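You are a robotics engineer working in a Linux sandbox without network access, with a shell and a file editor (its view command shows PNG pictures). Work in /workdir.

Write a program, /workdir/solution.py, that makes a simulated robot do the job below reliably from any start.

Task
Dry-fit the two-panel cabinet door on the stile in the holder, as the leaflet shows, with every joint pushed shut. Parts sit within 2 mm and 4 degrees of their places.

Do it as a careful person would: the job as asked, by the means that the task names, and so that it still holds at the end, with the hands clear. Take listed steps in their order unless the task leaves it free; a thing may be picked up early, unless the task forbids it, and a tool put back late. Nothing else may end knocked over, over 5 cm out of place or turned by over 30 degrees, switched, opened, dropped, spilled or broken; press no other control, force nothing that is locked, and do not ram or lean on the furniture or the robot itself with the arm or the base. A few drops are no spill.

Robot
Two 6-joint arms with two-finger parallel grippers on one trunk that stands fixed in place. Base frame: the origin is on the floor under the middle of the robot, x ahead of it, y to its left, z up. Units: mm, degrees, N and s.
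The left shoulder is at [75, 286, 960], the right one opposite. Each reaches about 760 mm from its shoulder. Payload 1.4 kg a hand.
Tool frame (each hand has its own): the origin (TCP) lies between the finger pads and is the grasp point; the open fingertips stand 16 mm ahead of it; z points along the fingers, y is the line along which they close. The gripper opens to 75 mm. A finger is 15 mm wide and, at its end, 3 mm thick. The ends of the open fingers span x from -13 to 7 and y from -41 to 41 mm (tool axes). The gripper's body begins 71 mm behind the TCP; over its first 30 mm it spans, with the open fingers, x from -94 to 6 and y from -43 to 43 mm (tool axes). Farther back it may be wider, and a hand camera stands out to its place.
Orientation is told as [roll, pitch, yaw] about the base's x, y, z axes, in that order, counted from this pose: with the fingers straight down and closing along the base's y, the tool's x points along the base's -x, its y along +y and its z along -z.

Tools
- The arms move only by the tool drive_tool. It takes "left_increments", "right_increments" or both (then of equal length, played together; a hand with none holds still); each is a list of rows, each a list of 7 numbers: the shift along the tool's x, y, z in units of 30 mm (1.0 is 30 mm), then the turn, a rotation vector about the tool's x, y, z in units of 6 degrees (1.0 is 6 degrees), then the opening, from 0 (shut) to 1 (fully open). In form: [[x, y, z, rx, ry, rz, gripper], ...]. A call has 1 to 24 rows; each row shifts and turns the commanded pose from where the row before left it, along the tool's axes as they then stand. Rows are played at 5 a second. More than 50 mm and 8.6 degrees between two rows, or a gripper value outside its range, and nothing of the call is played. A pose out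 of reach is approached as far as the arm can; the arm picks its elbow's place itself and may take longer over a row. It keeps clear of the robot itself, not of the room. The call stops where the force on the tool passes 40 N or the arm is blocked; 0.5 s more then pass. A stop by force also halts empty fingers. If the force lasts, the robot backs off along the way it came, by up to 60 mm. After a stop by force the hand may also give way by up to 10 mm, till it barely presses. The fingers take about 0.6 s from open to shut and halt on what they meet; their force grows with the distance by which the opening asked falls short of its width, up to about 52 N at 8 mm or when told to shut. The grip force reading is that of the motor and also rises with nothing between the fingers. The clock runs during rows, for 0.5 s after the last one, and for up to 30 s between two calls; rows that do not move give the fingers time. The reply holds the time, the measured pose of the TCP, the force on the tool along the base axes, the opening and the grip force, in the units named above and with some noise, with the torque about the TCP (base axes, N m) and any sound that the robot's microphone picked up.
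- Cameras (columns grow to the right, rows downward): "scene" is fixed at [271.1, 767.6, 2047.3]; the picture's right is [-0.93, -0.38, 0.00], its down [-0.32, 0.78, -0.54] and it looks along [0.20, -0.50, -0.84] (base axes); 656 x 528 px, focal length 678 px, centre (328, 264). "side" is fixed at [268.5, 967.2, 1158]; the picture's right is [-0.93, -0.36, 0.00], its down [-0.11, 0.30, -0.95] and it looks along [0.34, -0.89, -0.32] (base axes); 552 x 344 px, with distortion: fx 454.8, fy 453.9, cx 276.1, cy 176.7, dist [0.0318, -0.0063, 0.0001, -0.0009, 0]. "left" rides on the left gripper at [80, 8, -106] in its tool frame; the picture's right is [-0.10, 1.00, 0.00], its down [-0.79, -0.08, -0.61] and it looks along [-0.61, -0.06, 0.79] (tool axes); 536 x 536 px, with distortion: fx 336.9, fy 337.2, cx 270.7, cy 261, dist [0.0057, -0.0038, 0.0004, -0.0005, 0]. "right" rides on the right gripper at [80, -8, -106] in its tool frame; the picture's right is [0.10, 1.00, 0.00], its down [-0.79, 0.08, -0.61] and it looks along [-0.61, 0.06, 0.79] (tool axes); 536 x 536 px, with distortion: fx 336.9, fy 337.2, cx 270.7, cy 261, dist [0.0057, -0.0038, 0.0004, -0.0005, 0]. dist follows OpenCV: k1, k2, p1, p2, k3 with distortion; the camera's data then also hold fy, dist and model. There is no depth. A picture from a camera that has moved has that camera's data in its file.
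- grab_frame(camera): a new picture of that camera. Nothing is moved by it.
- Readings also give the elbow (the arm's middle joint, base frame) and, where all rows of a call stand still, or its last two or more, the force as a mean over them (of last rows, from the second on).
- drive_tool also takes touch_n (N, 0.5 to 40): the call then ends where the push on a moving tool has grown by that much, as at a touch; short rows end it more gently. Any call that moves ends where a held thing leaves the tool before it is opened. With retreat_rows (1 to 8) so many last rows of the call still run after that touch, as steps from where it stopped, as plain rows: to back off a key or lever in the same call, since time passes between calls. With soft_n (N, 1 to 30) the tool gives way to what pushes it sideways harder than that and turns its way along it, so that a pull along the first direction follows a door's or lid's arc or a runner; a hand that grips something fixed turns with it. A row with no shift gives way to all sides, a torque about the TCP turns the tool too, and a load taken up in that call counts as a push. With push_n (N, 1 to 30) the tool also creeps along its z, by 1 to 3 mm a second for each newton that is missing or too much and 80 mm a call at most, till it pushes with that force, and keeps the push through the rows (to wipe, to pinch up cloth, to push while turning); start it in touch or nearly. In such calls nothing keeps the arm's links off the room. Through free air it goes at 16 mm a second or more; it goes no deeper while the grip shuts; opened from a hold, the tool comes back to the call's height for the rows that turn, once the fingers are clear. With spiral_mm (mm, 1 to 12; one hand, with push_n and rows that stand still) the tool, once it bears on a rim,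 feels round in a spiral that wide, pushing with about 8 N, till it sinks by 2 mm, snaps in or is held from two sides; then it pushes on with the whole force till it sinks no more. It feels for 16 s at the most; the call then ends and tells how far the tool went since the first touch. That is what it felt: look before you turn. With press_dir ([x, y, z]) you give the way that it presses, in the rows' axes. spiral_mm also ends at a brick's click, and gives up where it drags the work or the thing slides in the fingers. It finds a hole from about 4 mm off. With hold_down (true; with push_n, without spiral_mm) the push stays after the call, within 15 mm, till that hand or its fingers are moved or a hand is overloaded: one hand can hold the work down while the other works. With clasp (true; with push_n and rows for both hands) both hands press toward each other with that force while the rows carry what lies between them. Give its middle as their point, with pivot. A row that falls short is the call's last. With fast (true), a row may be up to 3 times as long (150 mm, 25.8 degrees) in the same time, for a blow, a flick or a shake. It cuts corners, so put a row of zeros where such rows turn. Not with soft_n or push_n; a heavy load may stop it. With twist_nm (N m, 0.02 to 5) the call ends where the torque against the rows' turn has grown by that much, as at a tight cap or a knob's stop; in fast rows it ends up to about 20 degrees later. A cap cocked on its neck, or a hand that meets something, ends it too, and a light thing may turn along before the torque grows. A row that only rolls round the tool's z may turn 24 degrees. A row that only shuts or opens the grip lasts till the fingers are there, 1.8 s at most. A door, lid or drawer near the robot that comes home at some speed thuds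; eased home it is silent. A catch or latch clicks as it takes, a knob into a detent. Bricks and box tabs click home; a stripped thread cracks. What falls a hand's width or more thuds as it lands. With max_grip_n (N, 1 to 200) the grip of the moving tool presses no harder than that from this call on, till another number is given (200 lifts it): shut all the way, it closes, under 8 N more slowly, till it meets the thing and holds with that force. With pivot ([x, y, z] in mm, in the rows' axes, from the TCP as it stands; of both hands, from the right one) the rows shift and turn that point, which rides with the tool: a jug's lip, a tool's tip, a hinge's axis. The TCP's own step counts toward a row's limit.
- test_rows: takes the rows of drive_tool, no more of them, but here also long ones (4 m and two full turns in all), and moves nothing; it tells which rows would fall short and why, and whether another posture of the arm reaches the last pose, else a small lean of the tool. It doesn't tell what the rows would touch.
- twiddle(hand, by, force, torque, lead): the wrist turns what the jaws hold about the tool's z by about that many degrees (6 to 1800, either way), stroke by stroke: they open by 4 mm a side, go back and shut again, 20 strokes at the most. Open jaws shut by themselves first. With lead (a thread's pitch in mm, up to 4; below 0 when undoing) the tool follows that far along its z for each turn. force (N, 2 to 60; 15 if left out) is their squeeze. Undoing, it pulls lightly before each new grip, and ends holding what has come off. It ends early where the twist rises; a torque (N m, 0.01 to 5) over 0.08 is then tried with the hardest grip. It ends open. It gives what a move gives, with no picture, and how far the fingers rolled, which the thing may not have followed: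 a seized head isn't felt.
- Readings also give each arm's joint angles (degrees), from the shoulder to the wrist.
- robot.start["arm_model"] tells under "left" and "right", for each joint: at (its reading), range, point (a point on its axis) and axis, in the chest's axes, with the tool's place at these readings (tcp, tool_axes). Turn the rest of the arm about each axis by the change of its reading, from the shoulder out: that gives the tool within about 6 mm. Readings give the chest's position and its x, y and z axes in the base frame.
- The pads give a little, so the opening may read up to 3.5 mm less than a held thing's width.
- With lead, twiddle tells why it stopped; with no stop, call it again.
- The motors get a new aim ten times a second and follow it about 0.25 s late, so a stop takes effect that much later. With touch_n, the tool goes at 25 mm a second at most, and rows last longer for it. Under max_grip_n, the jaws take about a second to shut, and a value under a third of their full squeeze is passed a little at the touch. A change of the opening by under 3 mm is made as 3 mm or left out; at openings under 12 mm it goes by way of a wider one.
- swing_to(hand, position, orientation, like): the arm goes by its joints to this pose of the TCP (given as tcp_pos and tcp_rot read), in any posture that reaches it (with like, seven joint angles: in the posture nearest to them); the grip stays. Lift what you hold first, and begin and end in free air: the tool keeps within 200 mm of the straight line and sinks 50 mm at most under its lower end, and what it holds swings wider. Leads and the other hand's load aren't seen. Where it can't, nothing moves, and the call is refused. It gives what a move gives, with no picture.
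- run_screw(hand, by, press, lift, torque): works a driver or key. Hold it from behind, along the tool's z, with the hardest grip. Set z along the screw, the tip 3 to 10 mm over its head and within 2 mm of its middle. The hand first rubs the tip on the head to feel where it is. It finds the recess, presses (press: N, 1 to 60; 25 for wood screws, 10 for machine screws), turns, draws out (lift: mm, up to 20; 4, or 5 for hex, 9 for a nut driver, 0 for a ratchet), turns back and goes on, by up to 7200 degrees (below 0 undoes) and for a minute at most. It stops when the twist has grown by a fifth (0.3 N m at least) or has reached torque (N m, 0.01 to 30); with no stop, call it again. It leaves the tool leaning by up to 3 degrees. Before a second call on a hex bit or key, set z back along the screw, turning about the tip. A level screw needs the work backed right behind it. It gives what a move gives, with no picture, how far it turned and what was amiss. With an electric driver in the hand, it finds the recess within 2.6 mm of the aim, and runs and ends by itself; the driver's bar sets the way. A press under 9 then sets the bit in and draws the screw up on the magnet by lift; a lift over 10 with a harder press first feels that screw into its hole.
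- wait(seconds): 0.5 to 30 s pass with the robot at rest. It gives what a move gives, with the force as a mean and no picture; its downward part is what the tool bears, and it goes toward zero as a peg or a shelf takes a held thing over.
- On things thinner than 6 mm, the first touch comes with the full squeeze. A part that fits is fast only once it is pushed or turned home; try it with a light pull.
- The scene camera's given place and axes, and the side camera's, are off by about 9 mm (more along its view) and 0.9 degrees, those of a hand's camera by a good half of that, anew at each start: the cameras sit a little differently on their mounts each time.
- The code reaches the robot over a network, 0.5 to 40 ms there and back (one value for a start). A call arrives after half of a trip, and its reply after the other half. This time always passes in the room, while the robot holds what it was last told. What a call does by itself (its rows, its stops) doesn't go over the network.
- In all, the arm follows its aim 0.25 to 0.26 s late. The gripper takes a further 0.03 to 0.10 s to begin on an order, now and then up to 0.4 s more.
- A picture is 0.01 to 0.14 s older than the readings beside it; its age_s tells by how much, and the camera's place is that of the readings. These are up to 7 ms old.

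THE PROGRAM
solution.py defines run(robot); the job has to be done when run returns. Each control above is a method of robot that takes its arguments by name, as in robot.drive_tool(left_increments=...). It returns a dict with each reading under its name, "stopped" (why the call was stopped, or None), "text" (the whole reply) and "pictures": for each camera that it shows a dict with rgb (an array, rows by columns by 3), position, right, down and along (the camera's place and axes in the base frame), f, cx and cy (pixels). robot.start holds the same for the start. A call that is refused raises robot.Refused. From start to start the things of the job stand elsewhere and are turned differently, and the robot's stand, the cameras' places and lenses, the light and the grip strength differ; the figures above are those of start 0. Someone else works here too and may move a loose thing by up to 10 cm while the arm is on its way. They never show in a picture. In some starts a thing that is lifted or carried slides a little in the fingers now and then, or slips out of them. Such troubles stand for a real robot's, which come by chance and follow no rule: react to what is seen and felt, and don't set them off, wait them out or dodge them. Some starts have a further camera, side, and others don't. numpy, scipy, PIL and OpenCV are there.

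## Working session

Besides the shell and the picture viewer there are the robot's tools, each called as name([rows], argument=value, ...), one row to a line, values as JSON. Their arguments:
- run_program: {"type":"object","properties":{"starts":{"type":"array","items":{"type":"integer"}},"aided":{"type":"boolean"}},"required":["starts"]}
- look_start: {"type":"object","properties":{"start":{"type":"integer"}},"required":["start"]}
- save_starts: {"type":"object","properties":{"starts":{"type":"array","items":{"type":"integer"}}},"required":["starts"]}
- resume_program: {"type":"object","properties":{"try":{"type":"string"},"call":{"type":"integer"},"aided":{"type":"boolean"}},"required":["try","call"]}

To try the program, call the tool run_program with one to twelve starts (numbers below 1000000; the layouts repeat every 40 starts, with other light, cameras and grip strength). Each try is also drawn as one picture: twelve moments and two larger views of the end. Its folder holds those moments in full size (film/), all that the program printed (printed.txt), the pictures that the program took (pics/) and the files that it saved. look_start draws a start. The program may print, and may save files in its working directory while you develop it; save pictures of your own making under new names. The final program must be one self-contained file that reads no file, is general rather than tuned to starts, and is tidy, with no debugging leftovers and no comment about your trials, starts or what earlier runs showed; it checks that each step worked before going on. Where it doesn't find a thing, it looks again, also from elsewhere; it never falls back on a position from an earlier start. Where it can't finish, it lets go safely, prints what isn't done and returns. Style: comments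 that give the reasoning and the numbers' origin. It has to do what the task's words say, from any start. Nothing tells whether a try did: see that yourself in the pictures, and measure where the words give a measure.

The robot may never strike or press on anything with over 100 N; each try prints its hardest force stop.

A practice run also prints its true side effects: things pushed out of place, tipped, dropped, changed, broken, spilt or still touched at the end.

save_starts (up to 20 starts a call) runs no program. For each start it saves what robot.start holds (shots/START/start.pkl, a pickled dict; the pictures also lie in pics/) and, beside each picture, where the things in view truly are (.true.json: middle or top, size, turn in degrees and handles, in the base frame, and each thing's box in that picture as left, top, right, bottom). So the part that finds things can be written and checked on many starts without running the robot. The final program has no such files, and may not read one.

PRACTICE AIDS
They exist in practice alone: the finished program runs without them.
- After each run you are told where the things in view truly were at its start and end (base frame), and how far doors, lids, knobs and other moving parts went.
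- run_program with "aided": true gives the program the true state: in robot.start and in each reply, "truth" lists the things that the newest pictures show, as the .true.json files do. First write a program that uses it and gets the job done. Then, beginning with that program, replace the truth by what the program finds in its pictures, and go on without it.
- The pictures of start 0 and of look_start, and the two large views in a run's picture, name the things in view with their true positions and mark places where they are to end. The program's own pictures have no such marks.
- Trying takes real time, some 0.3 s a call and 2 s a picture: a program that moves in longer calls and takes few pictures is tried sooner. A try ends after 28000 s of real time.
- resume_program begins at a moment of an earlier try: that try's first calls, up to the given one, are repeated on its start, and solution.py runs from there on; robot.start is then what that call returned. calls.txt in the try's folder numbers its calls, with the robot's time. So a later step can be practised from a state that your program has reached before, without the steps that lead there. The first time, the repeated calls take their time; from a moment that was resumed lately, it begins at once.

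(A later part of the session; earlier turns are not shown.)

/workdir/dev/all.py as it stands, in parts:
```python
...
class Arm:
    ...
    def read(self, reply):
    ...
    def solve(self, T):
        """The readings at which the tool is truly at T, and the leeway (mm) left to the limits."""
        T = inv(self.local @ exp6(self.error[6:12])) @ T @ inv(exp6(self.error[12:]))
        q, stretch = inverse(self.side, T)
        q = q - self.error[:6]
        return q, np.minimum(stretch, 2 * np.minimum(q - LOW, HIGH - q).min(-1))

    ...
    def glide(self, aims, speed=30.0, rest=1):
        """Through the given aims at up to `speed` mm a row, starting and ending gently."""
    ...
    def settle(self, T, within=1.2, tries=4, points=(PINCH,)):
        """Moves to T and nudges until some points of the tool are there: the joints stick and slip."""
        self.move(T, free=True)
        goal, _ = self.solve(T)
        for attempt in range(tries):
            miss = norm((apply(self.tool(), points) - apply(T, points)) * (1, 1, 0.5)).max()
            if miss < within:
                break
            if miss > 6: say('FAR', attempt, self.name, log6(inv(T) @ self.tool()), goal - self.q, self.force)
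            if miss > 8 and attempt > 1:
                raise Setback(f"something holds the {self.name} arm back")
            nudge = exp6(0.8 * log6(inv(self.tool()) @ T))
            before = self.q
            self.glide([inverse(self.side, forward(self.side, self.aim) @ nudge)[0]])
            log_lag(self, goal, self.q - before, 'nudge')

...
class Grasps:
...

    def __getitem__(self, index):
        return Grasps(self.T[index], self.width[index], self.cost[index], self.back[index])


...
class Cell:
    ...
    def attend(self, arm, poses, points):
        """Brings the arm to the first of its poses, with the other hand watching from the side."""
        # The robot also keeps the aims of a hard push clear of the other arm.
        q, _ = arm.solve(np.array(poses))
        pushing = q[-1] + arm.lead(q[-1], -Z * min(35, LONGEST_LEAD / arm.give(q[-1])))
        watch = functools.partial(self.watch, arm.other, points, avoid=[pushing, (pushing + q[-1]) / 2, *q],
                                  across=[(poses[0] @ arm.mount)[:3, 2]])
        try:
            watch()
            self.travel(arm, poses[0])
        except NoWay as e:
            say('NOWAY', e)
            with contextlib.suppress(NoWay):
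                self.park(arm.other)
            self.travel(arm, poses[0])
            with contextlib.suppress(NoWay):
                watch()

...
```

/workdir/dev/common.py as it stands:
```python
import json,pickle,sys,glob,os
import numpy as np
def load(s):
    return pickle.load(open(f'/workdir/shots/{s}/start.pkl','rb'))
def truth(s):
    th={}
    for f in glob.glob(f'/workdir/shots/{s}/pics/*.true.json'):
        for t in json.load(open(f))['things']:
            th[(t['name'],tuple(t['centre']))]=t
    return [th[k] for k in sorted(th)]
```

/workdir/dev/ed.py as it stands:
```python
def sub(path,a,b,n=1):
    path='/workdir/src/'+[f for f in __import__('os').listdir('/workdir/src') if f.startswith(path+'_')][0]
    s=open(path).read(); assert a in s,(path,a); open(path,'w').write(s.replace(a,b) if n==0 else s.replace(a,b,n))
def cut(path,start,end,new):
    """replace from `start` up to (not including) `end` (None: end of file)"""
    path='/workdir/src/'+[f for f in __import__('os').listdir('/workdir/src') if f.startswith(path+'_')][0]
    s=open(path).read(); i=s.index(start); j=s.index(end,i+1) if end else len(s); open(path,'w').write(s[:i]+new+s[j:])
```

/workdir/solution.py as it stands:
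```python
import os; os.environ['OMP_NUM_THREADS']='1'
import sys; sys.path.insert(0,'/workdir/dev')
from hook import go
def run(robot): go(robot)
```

```bash
cd /workdir; cat src/k_*.py; cat dev/core.py; cat dev/sim.py
```

```text
# ---------------------------------------------------------------------------
# Finding things anywhere on the bench
# ---------------------------------------------------------------------------

BENCH = np.array([(-275, -640), (400, 640)])        # the bench top, measured from the holder
WORKTOP = np.array([(-275, -620), (270, 620)])      # that part of it where an arm can get at things
REACHED = np.array([(-175, -250), (175, 250)])      # where a holder can be, measured from MIDDLE
SURE, LIKELY = 0.55, 0.38                           # true finds have a merit of 0.5 to 0.9
MOUNTING = np.array([9, 9, 15, 0.9, 0.9, 0.9])      # how far the scene camera is off its data
GROOVE_SHADE = 0.9                                  # grooves show darker than this, grain lighter
UNKNOWN = 0.35                                      # the share of any colour where nothing is seen


def ramp(value, low, high):
    return np.clip((value - low) / (high - low), 0, 1)


def materials(view, centre):
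    """How much each pixel looks like each material. The grey bench sets the white balance."""
    rgb = cv2.GaussianBlur(view.rgb.astype(np.float32), (0, 0), 1.0) + 1
    spots = np.column_stack(grid(range(-200, 300, 10), range(-560, 561, 10), [TABLE])) + (*centre, 0)
    u, v = view.project(spots[view.shows(spots)]).astype(int).T
    samples = rgb[v, u][np.argsort(rgb[v, u].sum(1))]
    clipped = ramp(rgb.max(2), 225, 250)                # overexposed wood turns white
    rgb /= np.median(samples[len(samples) // 10:len(samples) * 6 // 10], axis=0)
    light, (r, g, b) = rgb.mean(2), np.moveaxis(rgb / rgb.sum(2, keepdims=True), 2, 0)
    # Against the bench, r - b is 0.06 to 0.2 for wood and over 0.26 for the stained panels.
    orange, red = ramp(r - b, 0.21, 0.27), ramp(r - g, 0.32, 0.4)
    wood = ramp(r - b + 0.05 * clipped, 0.035, 0.075) * (1 - orange)
    return {"wood": wood * ramp(light, 1.1, 1.9),
            "beech": ramp(r - b + 0.05 * clipped, 0.06, 0.1) * ramp(light, 1.3, 2.0),
            "brown": wood * (1 - ramp(light, 1.9, 2.4)), "orange": orange * (1 - red),
            "white": (1 - ramp(r - b, 0.1, 0.16)) * ramp(light, 1.6, 2.4)}


def sample(view, image, points):
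    """The image's values where the points are seen (... x n x 3)."""
    uv = view.project(points.astype(np.float32)).astype(np.float32).reshape(-1, points.shape[-2], 2)
    values = [cv2.remap(image, uv[at:at + 30000], None, cv2.INTER_NEAREST, borderValue=UNKNOWN)
              for at in range(0, len(uv), 30000)]
    return np.concatenate(values).reshape(points.shape[:-1])


def carried(group, motion):
    """Copies of a group of bodies, moved; the first carries the others."""
    copies = [copy.copy(body) for body in group]
    for body in copies:
        body.T, body.carrier = motion @ body.T, None if body is copies[0] else copies[0]
    return copies


def surface(body):
    """Points spread over a body's top, or over its face if it is a sheet."""
    points = np.column_stack(grid(*[np.linspace(-0.75, 0.75, 3 + int(h / 60)) * h
                                    for h in body.shape.half])) + body.shape.middle
    if body.shape is LEAFLET:
        points[:, 1] = 0.57 * points[:, 2] - 96
    points = apply(body.T, points)
    if body.shape is not LEAFLET and body.carrier is None:
        points[:, 2] = apply(body.T, body.shape.hulls[0])[:, 2].max()
    elif body.carrier:
        points = points[points[:, 2] > points[:, 2].mean() + 1]
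    return np.unique(points.round(), axis=0)


class Search:
    """Looks through one picture. What known bodies cover counts neither for nor against a find."""

    def __init__(self, cell, view):
        self.cell, self.view = cell, view
        self.colours = materials(view, cell.centre)

    def uncovered(self, but=()):
        covered = np.zeros(self.view.rgb.shape[:2], np.uint8)
        for body in self.cell.bodies + self.view.screens:
            for hull in body.shape.hulls if body not in but else ():
                points = apply(body.T, hull)
                if (apply(inv(self.view.T), points)[:, 2] > 5).all():
                    cv2.fillConvexPoly(covered, cv2.convexHull(
                        self.view.project(points).round().astype(np.int32)), 1)
        return {name: np.where(covered, UNKNOWN, image) for name, image in self.colours.items()}

    def filling(self, colours, group, places):
        """How well the bodies' own colours fill them, with the group shifted to each place."""
        return np.mean([sample(self.view, colours[body.shape.colour], surface(body) + places[:, None])
                        .mean(1) for body in group], 0)

    def guesses(self, colours, group, count):
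        """The likeliest places for a group: its colours lie inside its outline, and not outside."""
        view, found, kept = copy.copy(self.view), [], []
        view.screens, size = [], norm(group[0].shape.half[:2] if group[0].shape is LEAFLET
                                      else group[0].shape.half)
        step = np.clip(size / 12, 3, 12)
        area = self.cell.centre + {HOLDER: REACHED, LEAFLET: BENCH}.get(group[0].shape, WORKTOP)
        places = np.column_stack(grid(*(np.arange(*ends, step) for ends in area.T), [0]))
        middle = sample(view, cv2.dilate(colours[group[-1].shape.colour], np.ones((9, 9))),
                        (places + group[0].T[:3, 3] + Z * group[0].shape.middle[2])[:, None])
        places = places[(middle[:, 0] >= UNKNOWN) | (len(group) > 1)]
        eye, sight = view.T[:3, 3], view.T[:3, 2]
        ahead = (eye + sight * (TABLE - eye[2]) / min(sight[2], -0.3)) * (1, 1, 0)
        lopsided = norm(sum(body.T[:2, 3] for body in group)) > 12      # a tray that is partly empty
        for yaw in np.arange(-180, 180 * lopsided, min(step / size / DEG, 15)) if len(places) else ():
            turned = carried(group, pose(rz(yaw)))
            filled = self.filling(colours, turned, places)
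            index = np.argsort(-filled)[:1500]
            near, score = places[index], filled[index] / 2
            probe = carried(turned, shift(*ahead))
            for body in probe:
                edges = Edges(view, body, probe)
                index = np.flatnonzero(edges.outline)
                index = index[::len(index) // 36 + 1]
                for sign in (1, -1) if len(index) else ():
                    points = edges.P[index] - ahead - sign * 0.75 * step * unit(edges.rate[index])
                    score += sign / len(probe) * sample(view, colours[body.shape.colour],
                                                        points + near[:, None]).mean(1)
            found += [(score[i], *near[i, :2], yaw) for i in np.argsort(-score)[:60]]
        for _, x, y, yaw in sorted(found, reverse=True):
            if len(kept) < count and all(np.hypot(x - a, y - b) + abs(np.sin((yaw - c) * DEG)) * size
                                         > 2 * step for a, b, c in kept):
                kept.append((x, y, yaw))
                yield carried(group, pose(rz(yaw), (x, y, 0)))

    def likeness(self, colours, group):
        """Near 1 if a group's colours fill it and, for a loose part, do not go on past its ends."""
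        lead, spill = group[0], 0
        if isinstance(lead, Part):
            line = np.outer((8, 14, 20, 26) + lead.shape.half.max(), EYE[lead.shape.half.argmax()])
            spill = sample(self.view, colours[lead.shape.colour], apply(lead.T, [line, -line])).mean(1)
        return np.sqrt(self.filling(colours, group, 0 * EYE)[0]) * (1 - ramp(np.max(spill), 0.6, 1) / 3)

    def merit(self, group, colours, mm=6):
        """Fits a group to the picture; near 1 if all its edges and its colours are there."""
        lead = group[0]
        # Until the holder is found, the camera's own error goes into the bench's height and tilt.
        level = [mm / 6, 0.3, 0.3] if self.cell.holder else [12, 1.5, 1.5]
        freedom = Freedom(group, pose(EYE, lead.T[:3, 3]),
                          [mm, mm, *level, min(mm, 9) / norm(lead.shape.half) / DEG])
        scene = list(dict.fromkeys(self.cell.bodies + group))
        share, length = Fit([self.view], group, scene, [freedom], mm).support()
        return share * length / (length + 2) * self.likeness(colours, group)

    def gone(self, group):
        """Whether a group should show in the picture, and does not."""
        points, eye = surface(group[0]), self.view.T[:3, 3]
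        others = [body for body in self.cell.bodies if body not in group] + self.view.screens
        if (self.view.shows(points) & (first_hit(eye, points, others) > 1)).mean() < 0.6:
            return False
        before = [body.T for body in group]
        merit = self.merit(group, self.uncovered(group), 5 if group[0].examined else 12)
        moved = norm(before[0][:3, 3] - group[0].T[:3, 3])
        if merit < 0.5 or moved > 4: say('still', group[0].name, '%.2f' % merit, moved.round())
        if group[0].examined and moved < 8:     # what the hands' cameras told is more exact
            for body, T in zip(group, before):
                body.T = T
        else:
            group[0].examined = False
        return merit < 0.75 * LIKELY

    def find(self, group, least):
        """Puts the group at the best of its likely places, in any of its stances."""
        colours, cell = self.uncovered(), self.cell
        lead = group[0]
        rivals = [(self.merit(guess, colours, max(6, norm(lead.shape.half) / 12)), guess)
                  for stance in stances(group)
                  for guess in self.guesses(colours, stance, 4 if cell.holder else 12)]
        rivals = [(merit, guess) for merit, guess in rivals if not overlaps(core(guess[0]), cell.bodies) and (
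            not isinstance(lead, Part) or abs(at_rest(cell, guess[0]) - guess[0].T)[2, 3] < 7)]
        # A part may also be in the seat that is next to be filled, or have dropped back into its tray.
        places = [(seat.T, None) for seat in cell.open_seats()[:1] if seat.kind.shape is lead.shape]
        if isinstance(lead, Part) and lead.home and lead.home[0] in cell.bodies:
            places.append((lead.home[0].T @ lead.home[1], lead.home[0]))
        for T, tray in places:
            guess = [Body(lead.name, lead.shape, T, tray)]
            if not overlaps(core(guess[0]), [body for body in cell.bodies if body.shape is lead.shape]):
                rivals.append((self.merit(guess, self.uncovered([tray, cell.holder]), 1.5), guess))
        # A find that a close look has not borne out is trusted less the next time.
        rivals = [(merit - 0.12 * sum(name == lead.name and norm(place - guess[0].T[:3, 3]) < 30
                                      for name, place in cell.mirages), guess) for merit, guess in rivals]
        merit, found = max(rivals, key=lambda rival: rival[0], default=(0, None))
        say('find', group[0].name, '%.2f' % merit, found and log6(found[0].T))
        if merit > least:
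            for body, twin in zip(group, found):
                body.T = twin.T
            lead.carrier = found[0].carrier
            cell.bodies += group
            cell.missing[:] = [other for other in cell.missing if other[0] is not lead]


def stances(group):
    """The ways in which a group can rest on the bench, each placed at the origin."""
    lead = group[0]
    if not isinstance(lead, Part):
        return [carried(group, shift(z=lead.T[2, 3]) @ inv(lead.T))]
    turns = (rx(90), EYE) if lead.shape in (STILE, PANEL) else (rx(90), EYE, ry(90))
    return [[Body(lead.name, lead.shape, pose(R, Z * (TABLE + up + np.abs(R[2]) @ lead.shape.half)))]
            for R in turns for up in ((0, PLATE) if lead.shape is STILE else (0,))]


def core(body):
    axis = body.shape.half.argmax()
    return apply(body.T, body.shape.middle
                 + np.outer(np.linspace(-0.8, 0.8, 20), EYE[axis] * body.shape.half))


def at_rest(cell, body):
    """The body's pose when it is set down on the bench, or on the holder's plate if it is over it."""
    over = (np.abs(apply(inv(cell.holder.T), core(body))[:, :2]) < HOLDER.half[:2]).all(1).any()
    height = TABLE + PLATE * over + np.abs(body.T[2, :3]) @ body.shape.half
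    return shift(z=height - body.T[2, 3]) @ body.T


def scene_view(cell):
    """A picture from the scene camera, which is first set right against what is well known."""
    for arm in cell.arms:
        cell.park(arm)
    view = cell.picture("scene")
    known = [body for body in cell.bodies if (body.carrier or body).examined]
    share = 1.0 if cell.scene is None else 0.5
    view.T = view.T if cell.scene is None else cell.scene
    if known:
        fit = Fit([view], known, cell.bodies, [Freedom([view], view.T, share * MOUNTING)], 25 * share)
        if fit.support()[0] < 0.4:
            fit.place(0 * fit.x)
        cell.scene = view.T
    return view


def searches(cell, first):
    """One picture after the other, each with the merit that a find in it needs.

    The hands' cameras look where the scene camera is not enough. Only then must less merit do.
    """
    done = [first]
    yield first, SURE
    for x, y in ((110, 0), (-90, 0), (-90, 300), (200, 300), (-90, -330), (150, -330)):
        arm = cell.right if y < 0 else cell.left
        with contextlib.suppress(Setback):
            cell.park(arm.other)
            calibrate(cell, arm)
            points = (*cell.centre, TABLE) + corners((x - 90, y - 130, 0), (x + 90, y + 130, 0))
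            cell.watch(arm, points, dips=(40, 52, 64), ranges=(340, 420, 500))
            views = [cell.view(arm)]
            if cell.holder:
                cell.look([arm], views=views)
            done.append(Search(cell, views[0]))
            yield done[-1], SURE
    for least, search in itertools.product(((SURE + LIKELY) / 2, LIKELY), done):
        yield search, least


def survey(cell):
    """Checks that everything is still where it was, searches for what is not, and examines that."""
    def needed():
        return [group[0].name for group in cell.missing
                if group[-1].shape not in (BLOCK, STAND) or group[0] in cell.displaced]

    for _ in range(3):
        first = Search(cell, scene_view(cell))
        for body in cell.leaders():
            if first.gone(cell.group(body)):
                cell.lose(body)
        for search, least in searches(cell, first):
            # Big things come first, as a small one may look like a piece of a big one.
            for group in sorted(cell.missing, key=lambda group: -norm(group[0].shape.half)):
                search.find(group, least)
            if not needed():
                break
        for arm in cell.arms:
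            calibrate(cell, arm)
        for body in sorted(cell.leaders(), key=lambda body: body.T[1, 3]):
            if not body.examined and body.shape is not LEAFLET:
                examine(cell, body)
        if not needed():
            return
    del cell.mirages[::2]
    raise Setback("not found: " + ", ".join(needed()))


def find_holder(cell):
    """All else is measured from the holder, so an error in its place does no harm."""
    cell.holder, cell.scene, cell.bodies = None, None, []
    holder = Body("holder", HOLDER, shift(z=TABLE + 34.5))
    for search, least in searches(cell, Search(cell, scene_view(cell))):
        search.find([holder], least - 0.05)
        if holder in cell.bodies:
            break
    else:
        raise Setback("the holder is not found")
    # It stands level on the bench; that it seems not to is the camera's error.
    view, level = search.view, pose(rz(log6(holder.T)[5]), (*holder.T[:2, 3], TABLE + 34.5))
    view.T, holder.T = level @ inv(holder.T) @ view.T, level
    Fit([view], [holder], [holder], [on_bench(holder, 30, 3), Freedom([view], view.T, MOUNTING)], 6)
    cell.holder, cell.seats, holder.examined = holder, seats(holder), True
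    cell.mirages.append((holder.name, holder.T[:3, 3]))


def calibrate(cell, arm):
    """Learns where the arm's camera and fingers truly are, from five views of the holder."""
    postures = []
    if not arm.mounted:
        cell.park(arm.other)
        cell.find_fingers(arm)
    while cell.holder and len(arm.sightings) < 5:
        cell.park(arm.other)
        if len(postures) == 10:
            raise Setback(f"the {arm.name} camera does not find the holder")
        cell.watch(arm, apply(cell.holder.T, np.outer((-150, -50, 50, 150), X)), fresh=postures,
                   ranges=(190, 260, 340, 420))
        postures.append(arm.q)
        cell.look([arm], [], 30 if arm.sightings else 70)


def groove_contrast(cell, views, part):
    """Above zero if a part's only groove is on the face where it is thought to be, else below.

    A face's middle is compared with its rims, which works in the shade too, where edges fade.
    """
    half, total = part.shape.half, 0
    along, out = (X, Z) if part.shape is STILE else (Z, X)
    for view, side in itertools.product(views, (1, -1)):
        line = np.outer(np.linspace(-0.85, 0.85, 40), along * half) + side * out * half
        strips = apply(part.T, line + np.outer((-6.8, 6.8, -2, 0, 2), Y)[:, None])
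        eye, (a, b) = view.T[:3, 3], view.project(strips[:2])
        seen = np.abs((unit(np.gradient(a, axis=0)) * (b - a)[:, ::-1]) @ (1, -1)) > 7     # pixels wide
        for strip in strips[:2]:
            seen &= (view.shows(strip) & (first_hit(eye, strip, cell.bodies) > 1)
                     & (first_hit(eye, strip, view.screens, 2) > 1))
        if seen.sum() > 10:
            light = np.median(sample(view, view.channels[..., 0], strips[:, seen]), 1)
            total += side * (GROOVE_SHADE - light[2:].min() / light[:2].mean())
            say('groove', part.name, side, seen.sum(), light, '%.2f' % (light[2:].min() / light[:2].mean()))
    return total


def rivals(cell, part):
    """All the ways in which a part that was seen from afar may truly lie, with their freedoms."""
    axis = part.shape.half.argmax()
    kinds = (NARROW_KIND, WIDE_KIND) if part.name == "rail" else (part.kind,)
    start = part.T
    for kind, roll in itertools.product(kinds, range(0, 360, 30)):
        rolled = start @ pose(turn(axis, roll))
        if roll < 180 or kind in (STILE_KIND, NARROW_KIND):
            part.kind, part.T = kind, rolled
            if roll % 90 == 0:
                part.T = at_rest(cell, part)
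                yield cell.resting(part, 5), 1.0
            # It may also be propped up on something, which is less likely.
            part.T = rolled
            yield Freedom([part], rolled, [5, 5, 5, *(3 + 6 * EYE[axis])]), 0.93


def examine(cell, body):
    """A close look from the side shows just how a thing lies, and which face has the grooves."""
    group, postures, single = cell.group(body), [], isinstance(body, Part)
    found = body.T[:3, 3]
    arms = sorted(cell.arms, key=lambda arm: -arm.side * (body.T[1, 3] - cell.holder.T[1, 3]))
    # Seen from above, a groove's lit wall looks like the wood beside it.
    low = (24, 32) if single else (40, 52)
    for arm, dips in ((arms[0], low), (arms[0], (36, 48)), (arms[1], low), (arms[0], (44, 60))):
        cell.park(arm.other)
        try:
            cell.watch(arm, np.vstack([apply(b.T, b.shape.vertices) for b in group]), fresh=postures,
                       across=[body.T[:3, body.shape.half.argmax()] * single], dips=dips,
                       ranges=(220, 280, 350, 420))
        except Setback:
            continue
        postures.append(arm.q)
        views = [cell.view(arm)]
        cell.look([arm], views=views)
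        fit = Fit(views, group, cell.bodies, cell.loose(body, 12), 45)
        (share, length), clear = fit.support(), True
        if single:
            results = []
            for freedom, likelihood in rivals(cell, body):
                trial = Fit(views, group, cell.bodies, [freedom], 14)
                results.append((trial.evidence(group) * likelihood, trial.support(), body.kind, body.T))
            evidence, (share, length), body.kind, body.T = max(results, key=lambda result: result[0])
            margin = min(evidence - e for e, _, kind, T in results
                         if kind is not body.kind or abs(T[:3, 1] @ body.T[:3, 1]) < 0.77)
            clear = margin > 0.02 * evidence + 1
            if body.kind.lopsided:
                contrast = groove_contrast(cell, views, body)
                body.T = body.T if contrast > 0 else body.T @ TWIST
                clear &= abs(contrast) > 0.06 or dips[0] > 40
            say('   ', 'ev %.0f margin %.1f' % (evidence, margin), body.shape.half)
        search = Search(cell, views[0])
        likeness = search.likeness(search.uncovered(group), group)
        say('examine', body.name, arm.name, 'share %.2f/%d like %.2f' % (share, length, likeness), log6(body.T)); show(views, group, cell.bodies)
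        if (share < (0.65 if single else 0.45)      # the trays are dark, so their edges are faint
                or likeness < 0.5 or length < norm(body.shape.half) / 2
                or overlaps(core(body), [other for other in cell.bodies if other not in group])):
            fit.place(0 * fit.x)
        elif clear:
            body.examined = True
            return
    cell.mirages.append((body.name, found))
    cell.lose(body)
import glob,sys,pickle,json,time,os
_src=''.join(open(f).read() for f in sorted(glob.glob('/workdir/src/[a-z]_*.py')))
exec(compile(_src,'/workdir/dev/all.py','exec')); open('/workdir/dev/all.py','w').write(_src)
from common import load,truth
np.set_printoptions(precision=1,suppress=True,linewidth=170)
def draw(v,bodies,scene=None,k=1,im=None,col=(0,255,0)):
    if im is None: im=cv2.resize(v.rgb[:,:,::-1],None,fx=k,fy=k,interpolation=cv2.INTER_CUBIC)
    for b in bodies:
        e=Edges(v,b,bodies if scene is None else scene)
        for u in e.uv: cv2.circle(im,(int((u[0]+.5)*k),int((u[1]+.5)*k)),1 if k>1 else 0,col,-1)
    return im
def mosaic(ims,n,path='/workdir/dev/m.png'):
    h=max(i.shape[0] for i in ims); w=max(i.shape[1] for i in ims)
    ims=[np.pad(i,((0,h-i.shape[0]),(0,w-i.shape[1]),(0,0))) for i in ims]
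    while len(ims)%n: ims.append(np.zeros_like(ims[0]))
    cv2.imwrite(path,np.vstack([np.hstack(ims[i:i+n]) for i in range(0,len(ims),n)]))
def truth_bodies(tr):
    B=[]
    for t in tr:
        sh={'door stile':STILE,'narrow rail':NARROW_RAIL,'wide rail':WIDE_RAIL,'door panel':PANEL,'tenon block':BLOCK,'panel stand':STAND,'beech tenon':TENON}.get(t['name'])
        if sh is None: continue
        c=list(t['centre'])
        if sh is STILE and t['tilt']==0: c[2]+=.5
        B.append(Body(t['name'],sh,pose(rz(t['yaw'])@rx(90 if t['tilt']==90 else 0),c)))
    return B
from core import *
HOLD=pickle.load(open('/workdir/dev/holders.pkl','rb'))
class Fake:
    def __init__(s,n): s.start=load(n)
def world(cell,tr,h):
    """bodies from the truth"""
    cell.holder=Body('holder',HOLDER,pose(rz(-90),(h[0],h[1],774.5))); W=dict(stile=[],rail=[],tenon=[],panel=[])
    for t in tr:
        n=t['name']; c=np.array(t['centre'],float); R=rz(t['yaw'])
        if n=='door stile':
            if t['tilt']>45: R=R@rx(90 if np.sin(np.radians(t['yaw']))<0 else -90)
            else: c[2]+=.5
            W['stile'].append(Part('stile',STILE_KIND,pose(R,c)))
        elif 'rail' in n: W['rail'].append(Part(n,NARROW_KIND if 'narrow' in n else WIDE_KIND,pose(R@rx(90),c)))
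        elif n=='beech tenon': W['tenon'].append(Part('tenon',TENON_KIND,pose(R,c)))
        elif n=='door panel': W['panel'].append(Part('panel',PANEL_KIND,pose(R,c)))
        elif n=='tenon block': W['block']=Body('block',BLOCK,pose(R,c))
    if len(W['panel'])==2: W['stand']=Body('stand',STAND,pose(W['panel'][0].T[:3,:3],np.r_[(W['panel'][0].T+W['panel'][1].T)[:2,3]/2,753]))
    cell.bodies=[cell.holder]+W['stile']+W['rail']+W['tenon']+W['panel']+[W[k] for k in('block','stand') if k in W]
    for p in W['tenon']: p.carrier=W.get('block')
    for p in W['panel']: p.carrier=W.get('stand')
    return W

def leaflet(cell,c,yaw):
    sh=Shape().solid(np.array([(x,y,z) for x in(-210,210) for y,z in((-97,-133),(97,-133),(0,133))],float)).done()
    sh.boxes=[(np.array([0,0,z]),np.array([210,97*(133-z+22)/266,22])) for z in np.linspace(-111,111,6)]
    cell.bodies.append(Body('leaflet',sh,pose(rz(yaw),c)))

import core as _c
_named={id(v):k for k,v in vars(_c).items() if isinstance(v,(Shape,Kind))}
def dump(cell,path):
    class P(pickle.Pickler):
        def persistent_id(s,o): return 'robot' if o is cell.robot else _named.get(id(o))
    with open(path,'wb') as f: P(f).dump(cell)
def undump(path,robot=None):
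    class U(pickle.Unpickler):
        def persistent_load(s,k): return robot if k=='robot' else getattr(_c,k)
    cell=U(open(path,'rb')).load()
    for a,b in zip(cell.seats,seats(cell.holder) if cell.holder else ()): a.ways=b.ways
    for k,v in vars(Cell(Fake(0))).items(): vars(cell).setdefault(k,v)
    return cell
```

```bash
cd /workdir; cat > dev/build.py <<'E'
"""src/*.py -> one file without the development statements"""
import ast,glob,sys,re
src=open('/workdir/src/0_header.txt').read()+''.join(open(f).read() for f in sorted(glob.glob('/workdir/src/[a-z]_*.py')))
DEV={'say','show','log_lag'}
def isdev(n):
    if isinstance(n,ast.Expr) and isinstance(n.value,ast.Call) and getattr(n.value.func,'id','') in DEV: return True
    return isinstance(n,ast.If) and not n.orelse and all(isdev(b) for b in n.body)
lines=src.split('\n'); drop=set()
for n in ast.walk(ast.parse(src)):
    if isinstance(n,ast.stmt) and isdev(n): drop|=set(range(n.lineno-1,n.end_lineno))
drop|={i for i,l in enumerate(lines) if l.rstrip().endswith('# dev')}
out='\n'.join(l for i,l in enumerate(lines) if i not in drop).replace('except NoWay as e:','except NoWay:')
tree=ast.parse(out)
# names that are used but never defined, and defined but never used
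import builtins
used={n.id for n in ast.walk(tree) if isinstance(n,ast.Name) and isinstance(n.ctx,ast.Load)}|{n.attr for n in ast.walk(tree) if isinstance(n,ast.Attribute) and isinstance(n.ctx,ast.Load)}
names={n.id for n in ast.walk(tree) if isinstance(n,ast.Name) and isinstance(n.ctx,ast.Load)}
defined={n.id for n in ast.walk(tree) if isinstance(n,ast.Name) and not isinstance(n.ctx,ast.Load)}|{n.name for n in ast.walk(tree) if isinstance(n,(ast.FunctionDef,ast.ClassDef))}|{n.arg for n in ast.walk(tree) if isinstance(n,ast.arg)}|{(a.asname or a.name).split('.')[0] for n in ast.walk(tree) if isinstance(n,(ast.Import,ast.ImportFrom)) for a in n.names}|{n.name for n in ast.walk(tree) if isinstance(n,ast.ExceptHandler)}
print('undefined',names-defined-set(dir(builtins))); print('unused',defined-used-{'run','_',None,'__init__','__getitem__'})
for f in ast.walk(tree):
    if isinstance(f,ast.FunctionDef):
        st={n.id for n in ast.walk(f) if isinstance(n,ast.Name) and not isinstance(n.ctx,ast.Load)}|{a.arg for a in f.args.args}; ld={n.id for n in ast.walk(f) if isinstance(n,ast.Name) and isinstance(n.ctx,ast.Load)}
        if st-ld-{'_','self'}: print('  unused in',f.name,st-ld-{'_','self'})
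long=[i+1 for i,l in enumerate(out.split('\n')) if len(l)>105]; print(len(out.split('\n')),'lines; long:',len(long))
open(sys.argv[1] if len(sys.argv)>1 else '/workdir/solution.py','w').write(out)
E
cat > src/0_header.txt <<'E'
"""Dry-fits a two-panel cabinet door on the stile in the holder, in the leaflet's six steps.

The parts are found by laying the edges of their known shapes onto the pictures. The same fit
tells where the hands truly are, since their readings are off by millimetres and degrees. Each
part is taken, passed to the other hand if need be, lined up under both hand cameras, pushed home
and measured. After a setback the bench is surveyed again and the step goes on from what is seen.
"""

E
PYTHONPATH=dev python3 - <<'E'
from ed import *
sub('e',"        goal, _ = self.solve(T)\n        for attempt","        goal, _ = self.solve(T)  # dev\n        for attempt")
sub('e',"            before = self.q\n            self.glide([inverse","            before = self.q  # dev\n            self.glide([inverse")
E
python3 dev/build.py /tmp/s.py; nproc; free -g
```

```text
undefined set()
unused set()
  unused in plan_drag {'cost'}
  unused in release_panel {'cell'}
2934 lines; long: 19
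2
               total        used        free      shared  buff/cache   available
Mem:               3           0           3           0           0           3
Swap:              0           0           0
```

run_program(starts=[56,41,50,77,44,69,46,72], aided=true)

```text
start 56: the program ran to its end; ended at 1184 s after 379 calls; force stops 0; side effects: none; picture: runs/036_start56/film.png
truly, at the start (base frame, mm): door stile middle [346.0, -47.0, 750.0], turned -82.0 degrees; narrow rail middle [345.0, 226.0, 750.0], turned -85.0 degrees; wide rail middle [431.0, 309.0, 750.0], turned -91.0 degrees; narrow rail middle [379.0, 412.0, 750.0], turned -83.0 degrees; beech tenon middle [360.0, -312.0, 765.0], turned -112.0 degrees; beech tenon middle [336.0, -374.0, 765.0], turned -112.0 degrees; beech tenon middle [407.0, -331.0, 765.0], turned -112.0 degrees; beech tenon middle [383.0, -392.0, 765.0], turned -112.0 degrees; beech tenon middle [453.0, -349.0, 765.0], turned -112.0 degrees; beech tenon middle [429.0, -410.0, 765.0], turned -112.0 degrees; door panel middle [585.0, -352.0, 818.0], turned -108.0 degrees; door panel middle [639.0, -369.0, 818.0], turned -108.0 degrees; door stile middle [564.0, 41.0, 762.0], turned -94.0 degrees; tenon block middle [395.0, -361.0, 749.0], turned -112.0 degrees
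truly, at the end (base frame, mm): door stile middle [346.0, -47.0, 750.0], turned -82.0 degrees; narrow rail middle [345.0, 226.0, 750.0], turned -85.0 degrees; wide rail middle [431.0, 309.0, 750.0], turned -91.0 degrees; narrow rail middle [379.0, 412.0, 750.0], turned -83.0 degrees; beech tenon middle [360.0, -312.0, 765.0], turned -112.0 degrees; beech tenon middle [336.0, -374.0, 765.0], turned -112.0 degrees; beech tenon middle [407.0, -331.0, 765.0], turned -112.0 degrees; beech tenon middle [383.0, -392.0, 765.0], turned -112.0 degrees; beech tenon middle [453.0, -349.0, 765.0], turned -112.0 degrees; beech tenon middle [429.0, -410.0, 765.0], turned -112.0 degrees; door panel middle [585.0, -352.0, 818.0], turned -108.0 degrees; door panel middle [639.0, -369.0, 818.0], turned -108.0 degrees; door stile middle [564.0, 41.0, 762.0], turned -94.0 degrees
not done: lower stile, lower left tenon, lower middle tenon, lower right tenon, left rail, middle rail, right rail, left panel, right panel, upper left tenon, upper middle tenon, upper right tenon, upper stile
calls 379 939s

start 41: the program ran to its end; ended at 1647 s after 1044 calls; force stops 0; side effects: none; picture: runs/036_start41/film.png
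truly, at the start (base frame, mm): door stile middle [409.0, -6.0, 750.0], turned -82.0 degrees; narrow rail middle [456.0, 224.0, 750.0], turned -83.0 degrees; wide rail middle [544.0, 320.0, 750.0], turned -101.0 degrees; narrow rail middle [488.0, 429.0, 750.0], turned -86.0 degrees; beech tenon middle [404.0, -233.0, 765.0], turned -95.0 degrees; beech tenon middle [399.0, -299.0, 765.0], turned -95.0 degrees; beech tenon middle [454.0, -238.0, 765.0], turned -95.0 degrees; beech tenon middle [448.0, -303.0, 765.0], turned -95.0 degrees; beech tenon middle [504.0, -242.0, 765.0], turned -95.0 degrees; beech tenon middle [498.0, -308.0, 765.0], turned -95.0 degrees; door panel middle [587.0, -354.0, 818.0], turned -90.0 degrees; door panel middle [643.0, -354.0, 818.0], turned -90.0 degrees; door stile middle [695.0, -37.0, 762.0], turned -91.0 degrees; tenon block middle [451.0, -270.0, 749.0], turned -95.0 degrees
truly, at the end (base frame, mm): door stile middle [597.0, -9.0, 949.0], turned -90.0 degrees; narrow rail middle [597.0, 148.0, 862.0], turned -90.0 degrees; wide rail middle [597.0, -10.0, 862.0], turned 90.0 degrees; narrow rail middle [597.0, -167.0, 862.0], turned 90.0 degrees; beech tenon middle [597.0, -10.0, 797.0], turned -90.0 degrees; beech tenon middle [597.0, 149.0, 796.0], turned 90.0 degrees; beech tenon middle [597.0, 149.0, 926.0], turned 90.0 degrees; beech tenon middle [597.0, -167.0, 797.0], turned -90.0 degrees; beech tenon middle [597.0, -167.0, 927.0], turned -90.0 degrees; beech tenon middle [597.0, -10.0, 927.0], turned -90.0 degrees; door panel middle [597.0, -91.0, 861.0], turned 90.0 degrees; door panel middle [597.0, 72.0, 861.0], turned 90.0 degrees; door stile middle [597.0, -10.0, 774.0], turned -90.0 degrees
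The door is together.
calls 1044 1779s

start 50: the program ran to its end; ended at 2328 s after 1460 calls; force stops 1, the hardest at 40 N; side effects: none; picture: runs/036_start50/film.png
truly, at the start (base frame, mm): door stile middle [462.0, 114.0, 750.0], turned -91.0 degrees; narrow rail middle [471.0, 339.0, 750.0], turned -84.0 degrees; wide rail middle [487.0, 417.0, 750.0], turned -94.0 degrees; narrow rail middle [552.0, 557.0, 750.0], turned -112.0 degrees; beech tenon middle [418.0, -165.0, 765.0], turned -112.0 degrees; beech tenon middle [393.0, -226.0, 765.0], turned -112.0 degrees; beech tenon middle [465.0, -184.0, 765.0], turned -112.0 degrees; beech tenon middle [440.0, -245.0, 765.0], turned -112.0 degrees; beech tenon middle [511.0, -203.0, 765.0], turned -112.0 degrees; beech tenon middle [486.0, -264.0, 765.0], turned -112.0 degrees; door panel middle [675.0, -217.0, 818.0], turned -88.0 degrees; door panel middle [731.0, -216.0, 818.0], turned -88.0 degrees; door stile middle [343.0, 134.0, 762.0], turned -91.0 degrees; tenon block middle [452.0, -215.0, 749.0], turned -112.0 degrees
truly, at the end (base frame, mm): door stile middle [597.0, 89.0, 774.0], turned -90.0 degrees; narrow rail middle [604.0, 377.0, 750.0], turned 39.0 degrees; wide rail middle [597.0, 89.0, 862.0], turned -91.0 degrees; narrow rail middle [597.0, -69.0, 862.0], turned 90.0 degrees; beech tenon middle [597.0, 89.0, 797.0], turned -91.0 degrees; beech tenon middle [597.0, 248.0, 798.0], turned -91.0 degrees; beech tenon middle [464.0, -183.0, 765.0], turned -113.0 degrees; beech tenon middle [597.0, -69.0, 798.0], turned -90.0 degrees; beech tenon middle [511.0, -202.0, 765.0], turned -113.0 degrees; beech tenon middle [485.0, -263.0, 765.0], turned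 -113.0 degrees; door panel middle [485.0, 284.0, 743.0], turned 180.0 degrees; door panel middle [685.0, 111.0, 750.0], turned -8.0 degrees; door stile middle [343.0, 134.0, 762.0], turned -91.0 degrees
not done: right panel, upper left tenon, upper middle tenon, upper right tenon, upper stile
calls 1460 2725s

start 77: the program ran to its end; ended at 2676 s after 691 calls; force stops 0; side effects: none; picture: runs/036_start77/film.png
truly, at the start (base frame, mm): door stile middle [462.0, 46.0, 750.0], turned -90.0 degrees; narrow rail middle [504.0, 326.0, 750.0], turned -83.0 degrees; wide rail middle [583.0, 428.0, 750.0], turned -81.0 degrees; narrow rail middle [573.0, 542.0, 750.0], turned -113.0 degrees; beech tenon middle [485.0, -201.0, 765.0], turned -113.0 degrees; beech tenon middle [460.0, -262.0, 765.0], turned -113.0 degrees; beech tenon middle [531.0, -220.0, 765.0], turned -113.0 degrees; beech tenon middle [506.0, -281.0, 765.0], turned -113.0 degrees; beech tenon middle [578.0, -240.0, 765.0], turned -113.0 degrees; beech tenon middle [552.0, -300.0, 765.0], turned -113.0 degrees; door panel middle [665.0, -288.0, 818.0], turned -70.0 degrees; door panel middle [718.0, -269.0, 818.0], turned -70.0 degrees; door stile middle [558.0, 81.0, 762.0], turned 85.0 degrees; tenon block middle [519.0, -251.0, 749.0], turned -113.0 degrees
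truly, at the end (base frame, mm): door stile middle [462.0, 46.0, 750.0], turned -90.0 degrees; narrow rail middle [504.0, 326.0, 750.0], turned -83.0 degrees; wide rail middle [583.0, 428.0, 750.0], turned -81.0 degrees; narrow rail middle [573.0, 542.0, 750.0], turned -113.0 degrees; beech tenon middle [485.0, -201.0, 765.0], turned -113.0 degrees; beech tenon middle [460.0, -262.0, 765.0], turned -113.0 degrees; beech tenon middle [531.0, -220.0, 765.0], turned -113.0 degrees; beech tenon middle [506.0, -281.0, 765.0], turned -113.0 degrees; beech tenon middle [578.0, -240.0, 765.0], turned -113.0 degrees; beech tenon middle [552.0, -300.0, 765.0], turned -113.0 degrees; door panel middle [665.0, -288.0, 818.0], turned -70.0 degrees; door panel middle [718.0, -269.0, 818.0], turned -70.0 degrees; door stile middle [638.0, 89.0, 793.0], turned 90.0 degrees
not done: lower stile, lower left tenon, lower middle tenon, lower right tenon, left rail, middle rail, right rail, left panel, right panel, upper left tenon, upper middle tenon, upper right tenon, upper stile
calls 691 2935s

start 44: the program ran to its end; ended at 1522 s after 986 calls; force stops 0; side effects: none; picture: runs/036_start44/film.png
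truly, at the start (base frame, mm): door stile middle [365.0, 111.0, 750.0], turned -92.0 degrees; narrow rail middle [484.0, 319.0, 750.0], turned -71.0 degrees; wide rail middle [373.0, 409.0, 750.0], turned -89.0 degrees; narrow rail middle [423.0, 523.0, 750.0], turned -113.0 degrees; beech tenon middle [385.0, -210.0, 765.0], turned -102.0 degrees; beech tenon middle [371.0, -275.0, 765.0], turned -102.0 degrees; beech tenon middle [434.0, -221.0, 765.0], turned -102.0 degrees; beech tenon middle [420.0, -285.0, 765.0], turned -102.0 degrees; beech tenon middle [483.0, -231.0, 765.0], turned -102.0 degrees; beech tenon middle [469.0, -296.0, 765.0], turned -102.0 degrees; door panel middle [578.0, -239.0, 818.0], turned -96.0 degrees; door panel middle [633.0, -245.0, 818.0], turned -96.0 degrees; door stile middle [578.0, 53.0, 774.0], turned -53.0 degrees; tenon block middle [427.0, -253.0, 749.0], turned -102.0 degrees
truly, at the end (base frame, mm): door stile middle [547.0, 91.0, 949.0], turned -90.0 degrees; narrow rail middle [547.0, -67.0, 862.0], turned 90.0 degrees; wide rail middle [547.0, 91.0, 862.0], turned -90.0 degrees; narrow rail middle [547.0, 248.0, 862.0], turned -89.0 degrees; beech tenon middle [547.0, 90.0, 797.0], turned -90.0 degrees; beech tenon middle [547.0, 248.0, 797.0], turned -90.0 degrees; beech tenon middle [547.0, 249.0, 926.0], turned -90.0 degrees; beech tenon middle [547.0, -67.0, 797.0], turned -90.0 degrees; beech tenon middle [547.0, -67.0, 927.0], turned -90.0 degrees; beech tenon middle [547.0, 90.0, 927.0], turned -90.0 degrees; door panel middle [547.0, 173.0, 861.0], turned -90.0 degrees; door panel middle [547.0, 10.0, 861.0], turned -90.0 degrees; door stile middle [547.0, 90.0, 774.0], turned -90.0 degrees
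The door is together.
calls 986 1732s

start 69: the program ran to its end; ended at 1798 s after 1168 calls; force stops 0; side effects: none; picture: runs/036_start69/film.png
truly, at the start (base frame, mm): door stile middle [392.0, -88.0, 750.0], turned -83.0 degrees; narrow rail middle [459.0, 191.0, 750.0], turned -74.0 degrees; wide rail middle [379.0, 280.0, 750.0], turned -85.0 degrees; narrow rail middle [558.0, 379.0, 750.0], turned -94.0 degrees; beech tenon middle [377.0, -372.0, 765.0], turned -104.0 degrees; beech tenon middle [361.0, -435.0, 765.0], turned -104.0 degrees; beech tenon middle [426.0, -384.0, 765.0], turned -104.0 degrees; beech tenon middle [409.0, -448.0, 765.0], turned -104.0 degrees; beech tenon middle [474.0, -396.0, 765.0], turned -104.0 degrees; beech tenon middle [458.0, -460.0, 765.0], turned -104.0 degrees; door panel middle [583.0, -378.0, 818.0], turned -92.0 degrees; door panel middle [639.0, -379.0, 818.0], turned -92.0 degrees; door stile middle [611.0, 37.0, 762.0], turned 90.0 degrees; tenon block middle [417.0, -416.0, 749.0], turned -104.0 degrees
truly, at the end (base frame, mm): door stile middle [547.0, -59.0, 949.0], turned -90.0 degrees; narrow rail middle [547.0, 98.0, 862.0], turned -90.0 degrees; wide rail middle [547.0, -60.0, 862.0], turned -90.0 degrees; narrow rail middle [547.0, -217.0, 862.0], turned 90.0 degrees; beech tenon middle [547.0, -60.0, 797.0], turned -91.0 degrees; beech tenon middle [547.0, 99.0, 796.0], turned 90.0 degrees; beech tenon middle [547.0, 98.0, 928.0], turned -90.0 degrees; beech tenon middle [547.0, -217.0, 797.0], turned -90.0 degrees; beech tenon middle [547.0, -216.0, 927.0], turned -89.0 degrees; beech tenon middle [547.0, -60.0, 927.0], turned -90.0 degrees; door panel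 middle [547.0, -140.0, 861.0], turned -90.0 degrees; door panel middle [547.0, 22.0, 861.0], turned -90.0 degrees; door stile middle [547.0, -60.0, 774.0], turned 90.0 degrees
The door is together.
calls 1167 2008s

start 46: the program ran to its end; ended at 1132 s after 781 calls; force stops 0; side effects: none; picture: runs/036_start46/film.png
truly, at the start (base frame, mm): door stile middle [440.0, 58.0, 750.0], turned -93.0 degrees; narrow rail middle [480.0, 320.0, 750.0], turned -78.0 degrees; wide rail middle [510.0, 423.0, 750.0], turned -84.0 degrees; narrow rail middle [502.0, 500.0, 750.0], turned -94.0 degrees; beech tenon middle [431.0, -222.0, 765.0], turned -85.0 degrees; beech tenon middle [437.0, -288.0, 765.0], turned -85.0 degrees; beech tenon middle [481.0, -218.0, 765.0], turned -85.0 degrees; beech tenon middle [487.0, -284.0, 765.0], turned -85.0 degrees; beech tenon middle [531.0, -214.0, 765.0], turned -85.0 degrees; beech tenon middle [537.0, -280.0, 765.0], turned -85.0 degrees; door panel middle [661.0, -270.0, 818.0], turned -90.0 degrees; door panel middle [717.0, -270.0, 818.0], turned -90.0 degrees; door stile middle [719.0, 164.0, 762.0], turned 88.0 degrees; tenon block middle [484.0, -251.0, 749.0], turned -85.0 degrees
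truly, at the end (base frame, mm): door stile middle [440.0, 58.0, 750.0], turned -93.0 degrees; narrow rail middle [480.0, 320.0, 750.0], turned -78.0 degrees; wide rail middle [510.0, 423.0, 750.0], turned -84.0 degrees; narrow rail middle [502.0, 500.0, 750.0], turned -94.0 degrees; beech tenon middle [550.0, 183.0, 744.0], turned -73.0 degrees; beech tenon middle [437.0, -288.0, 765.0], turned -85.0 degrees; beech tenon middle [481.0, -218.0, 765.0], turned -85.0 degrees; beech tenon middle [487.0, -284.0, 765.0], turned -85.0 degrees; beech tenon middle [531.0, -214.0, 765.0], turned -85.0 degrees; beech tenon middle [536.0, -280.0, 765.0], turned -85.0 degrees; door panel middle [661.0, -270.0, 818.0], turned -90.0 degrees; door panel middle [717.0, -270.0, 818.0], turned -90.0 degrees; door stile middle [637.0, 92.0, 793.0], turned 90.0 degrees
not done: lower left tenon, lower middle tenon, lower right tenon, left rail, middle rail, right rail, left panel, right panel, upper left tenon, upper middle tenon, upper right tenon, upper stile
calls 781 1214s

start 72: the program ran to its end; ended at 1475 s after 925 calls; force stops 0; side effects: none; picture: runs/036_start72/film.png
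truly, at the start (base frame, mm): door stile middle [427.0, -153.0, 750.0], turned -95.0 degrees; narrow rail middle [518.0, 142.0, 750.0], turned -89.0 degrees; wide rail middle [533.0, 231.0, 750.0], turned -92.0 degrees; narrow rail middle [538.0, 325.0, 750.0], turned -74.0 degrees; beech tenon middle [392.0, -392.0, 765.0], turned -94.0 degrees; beech tenon middle [388.0, -458.0, 765.0], turned -94.0 degrees; beech tenon middle [442.0, -395.0, 765.0], turned -94.0 degrees; beech tenon middle [438.0, -461.0, 765.0], turned -94.0 degrees; beech tenon middle [492.0, -399.0, 765.0], turned -94.0 degrees; beech tenon middle [488.0, -465.0, 765.0], turned -94.0 degrees; door panel middle [619.0, -441.0, 818.0], turned -81.0 degrees; door panel middle [675.0, -432.0, 818.0], turned -81.0 degrees; door stile middle [503.0, -145.0, 759.0], turned -85.0 degrees; tenon block middle [440.0, -428.0, 749.0], turned -94.0 degrees
truly, at the end (base frame, mm): door stile middle [597.0, -110.0, 949.0], turned -90.0 degrees; narrow rail middle [597.0, 48.0, 862.0], turned -90.0 degrees; wide rail middle [597.0, -110.0, 862.0], turned -90.0 degrees; narrow rail middle [597.0, -268.0, 862.0], turned 90.0 degrees; beech tenon middle [597.0, -109.0, 797.0], turned -90.0 degrees; beech tenon middle [597.0, 48.0, 796.0], turned 90.0 degrees; beech tenon middle [597.0, 48.0, 927.0], turned -90.0 degrees; beech tenon middle [597.0, -268.0, 797.0], turned -91.0 degrees; beech tenon middle [597.0, -267.0, 927.0], turned -90.0 degrees; beech tenon middle [597.0, -110.0, 927.0], turned -90.0 degrees; door panel middle [597.0, -191.0, 861.0], turned 90.0 degrees; door panel middle [597.0, -28.0, 861.0], turned 90.0 degrees; door stile middle [597.0, -110.0, 774.0], turned -90.0 degrees
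The door is together.
calls 925 1584s
```

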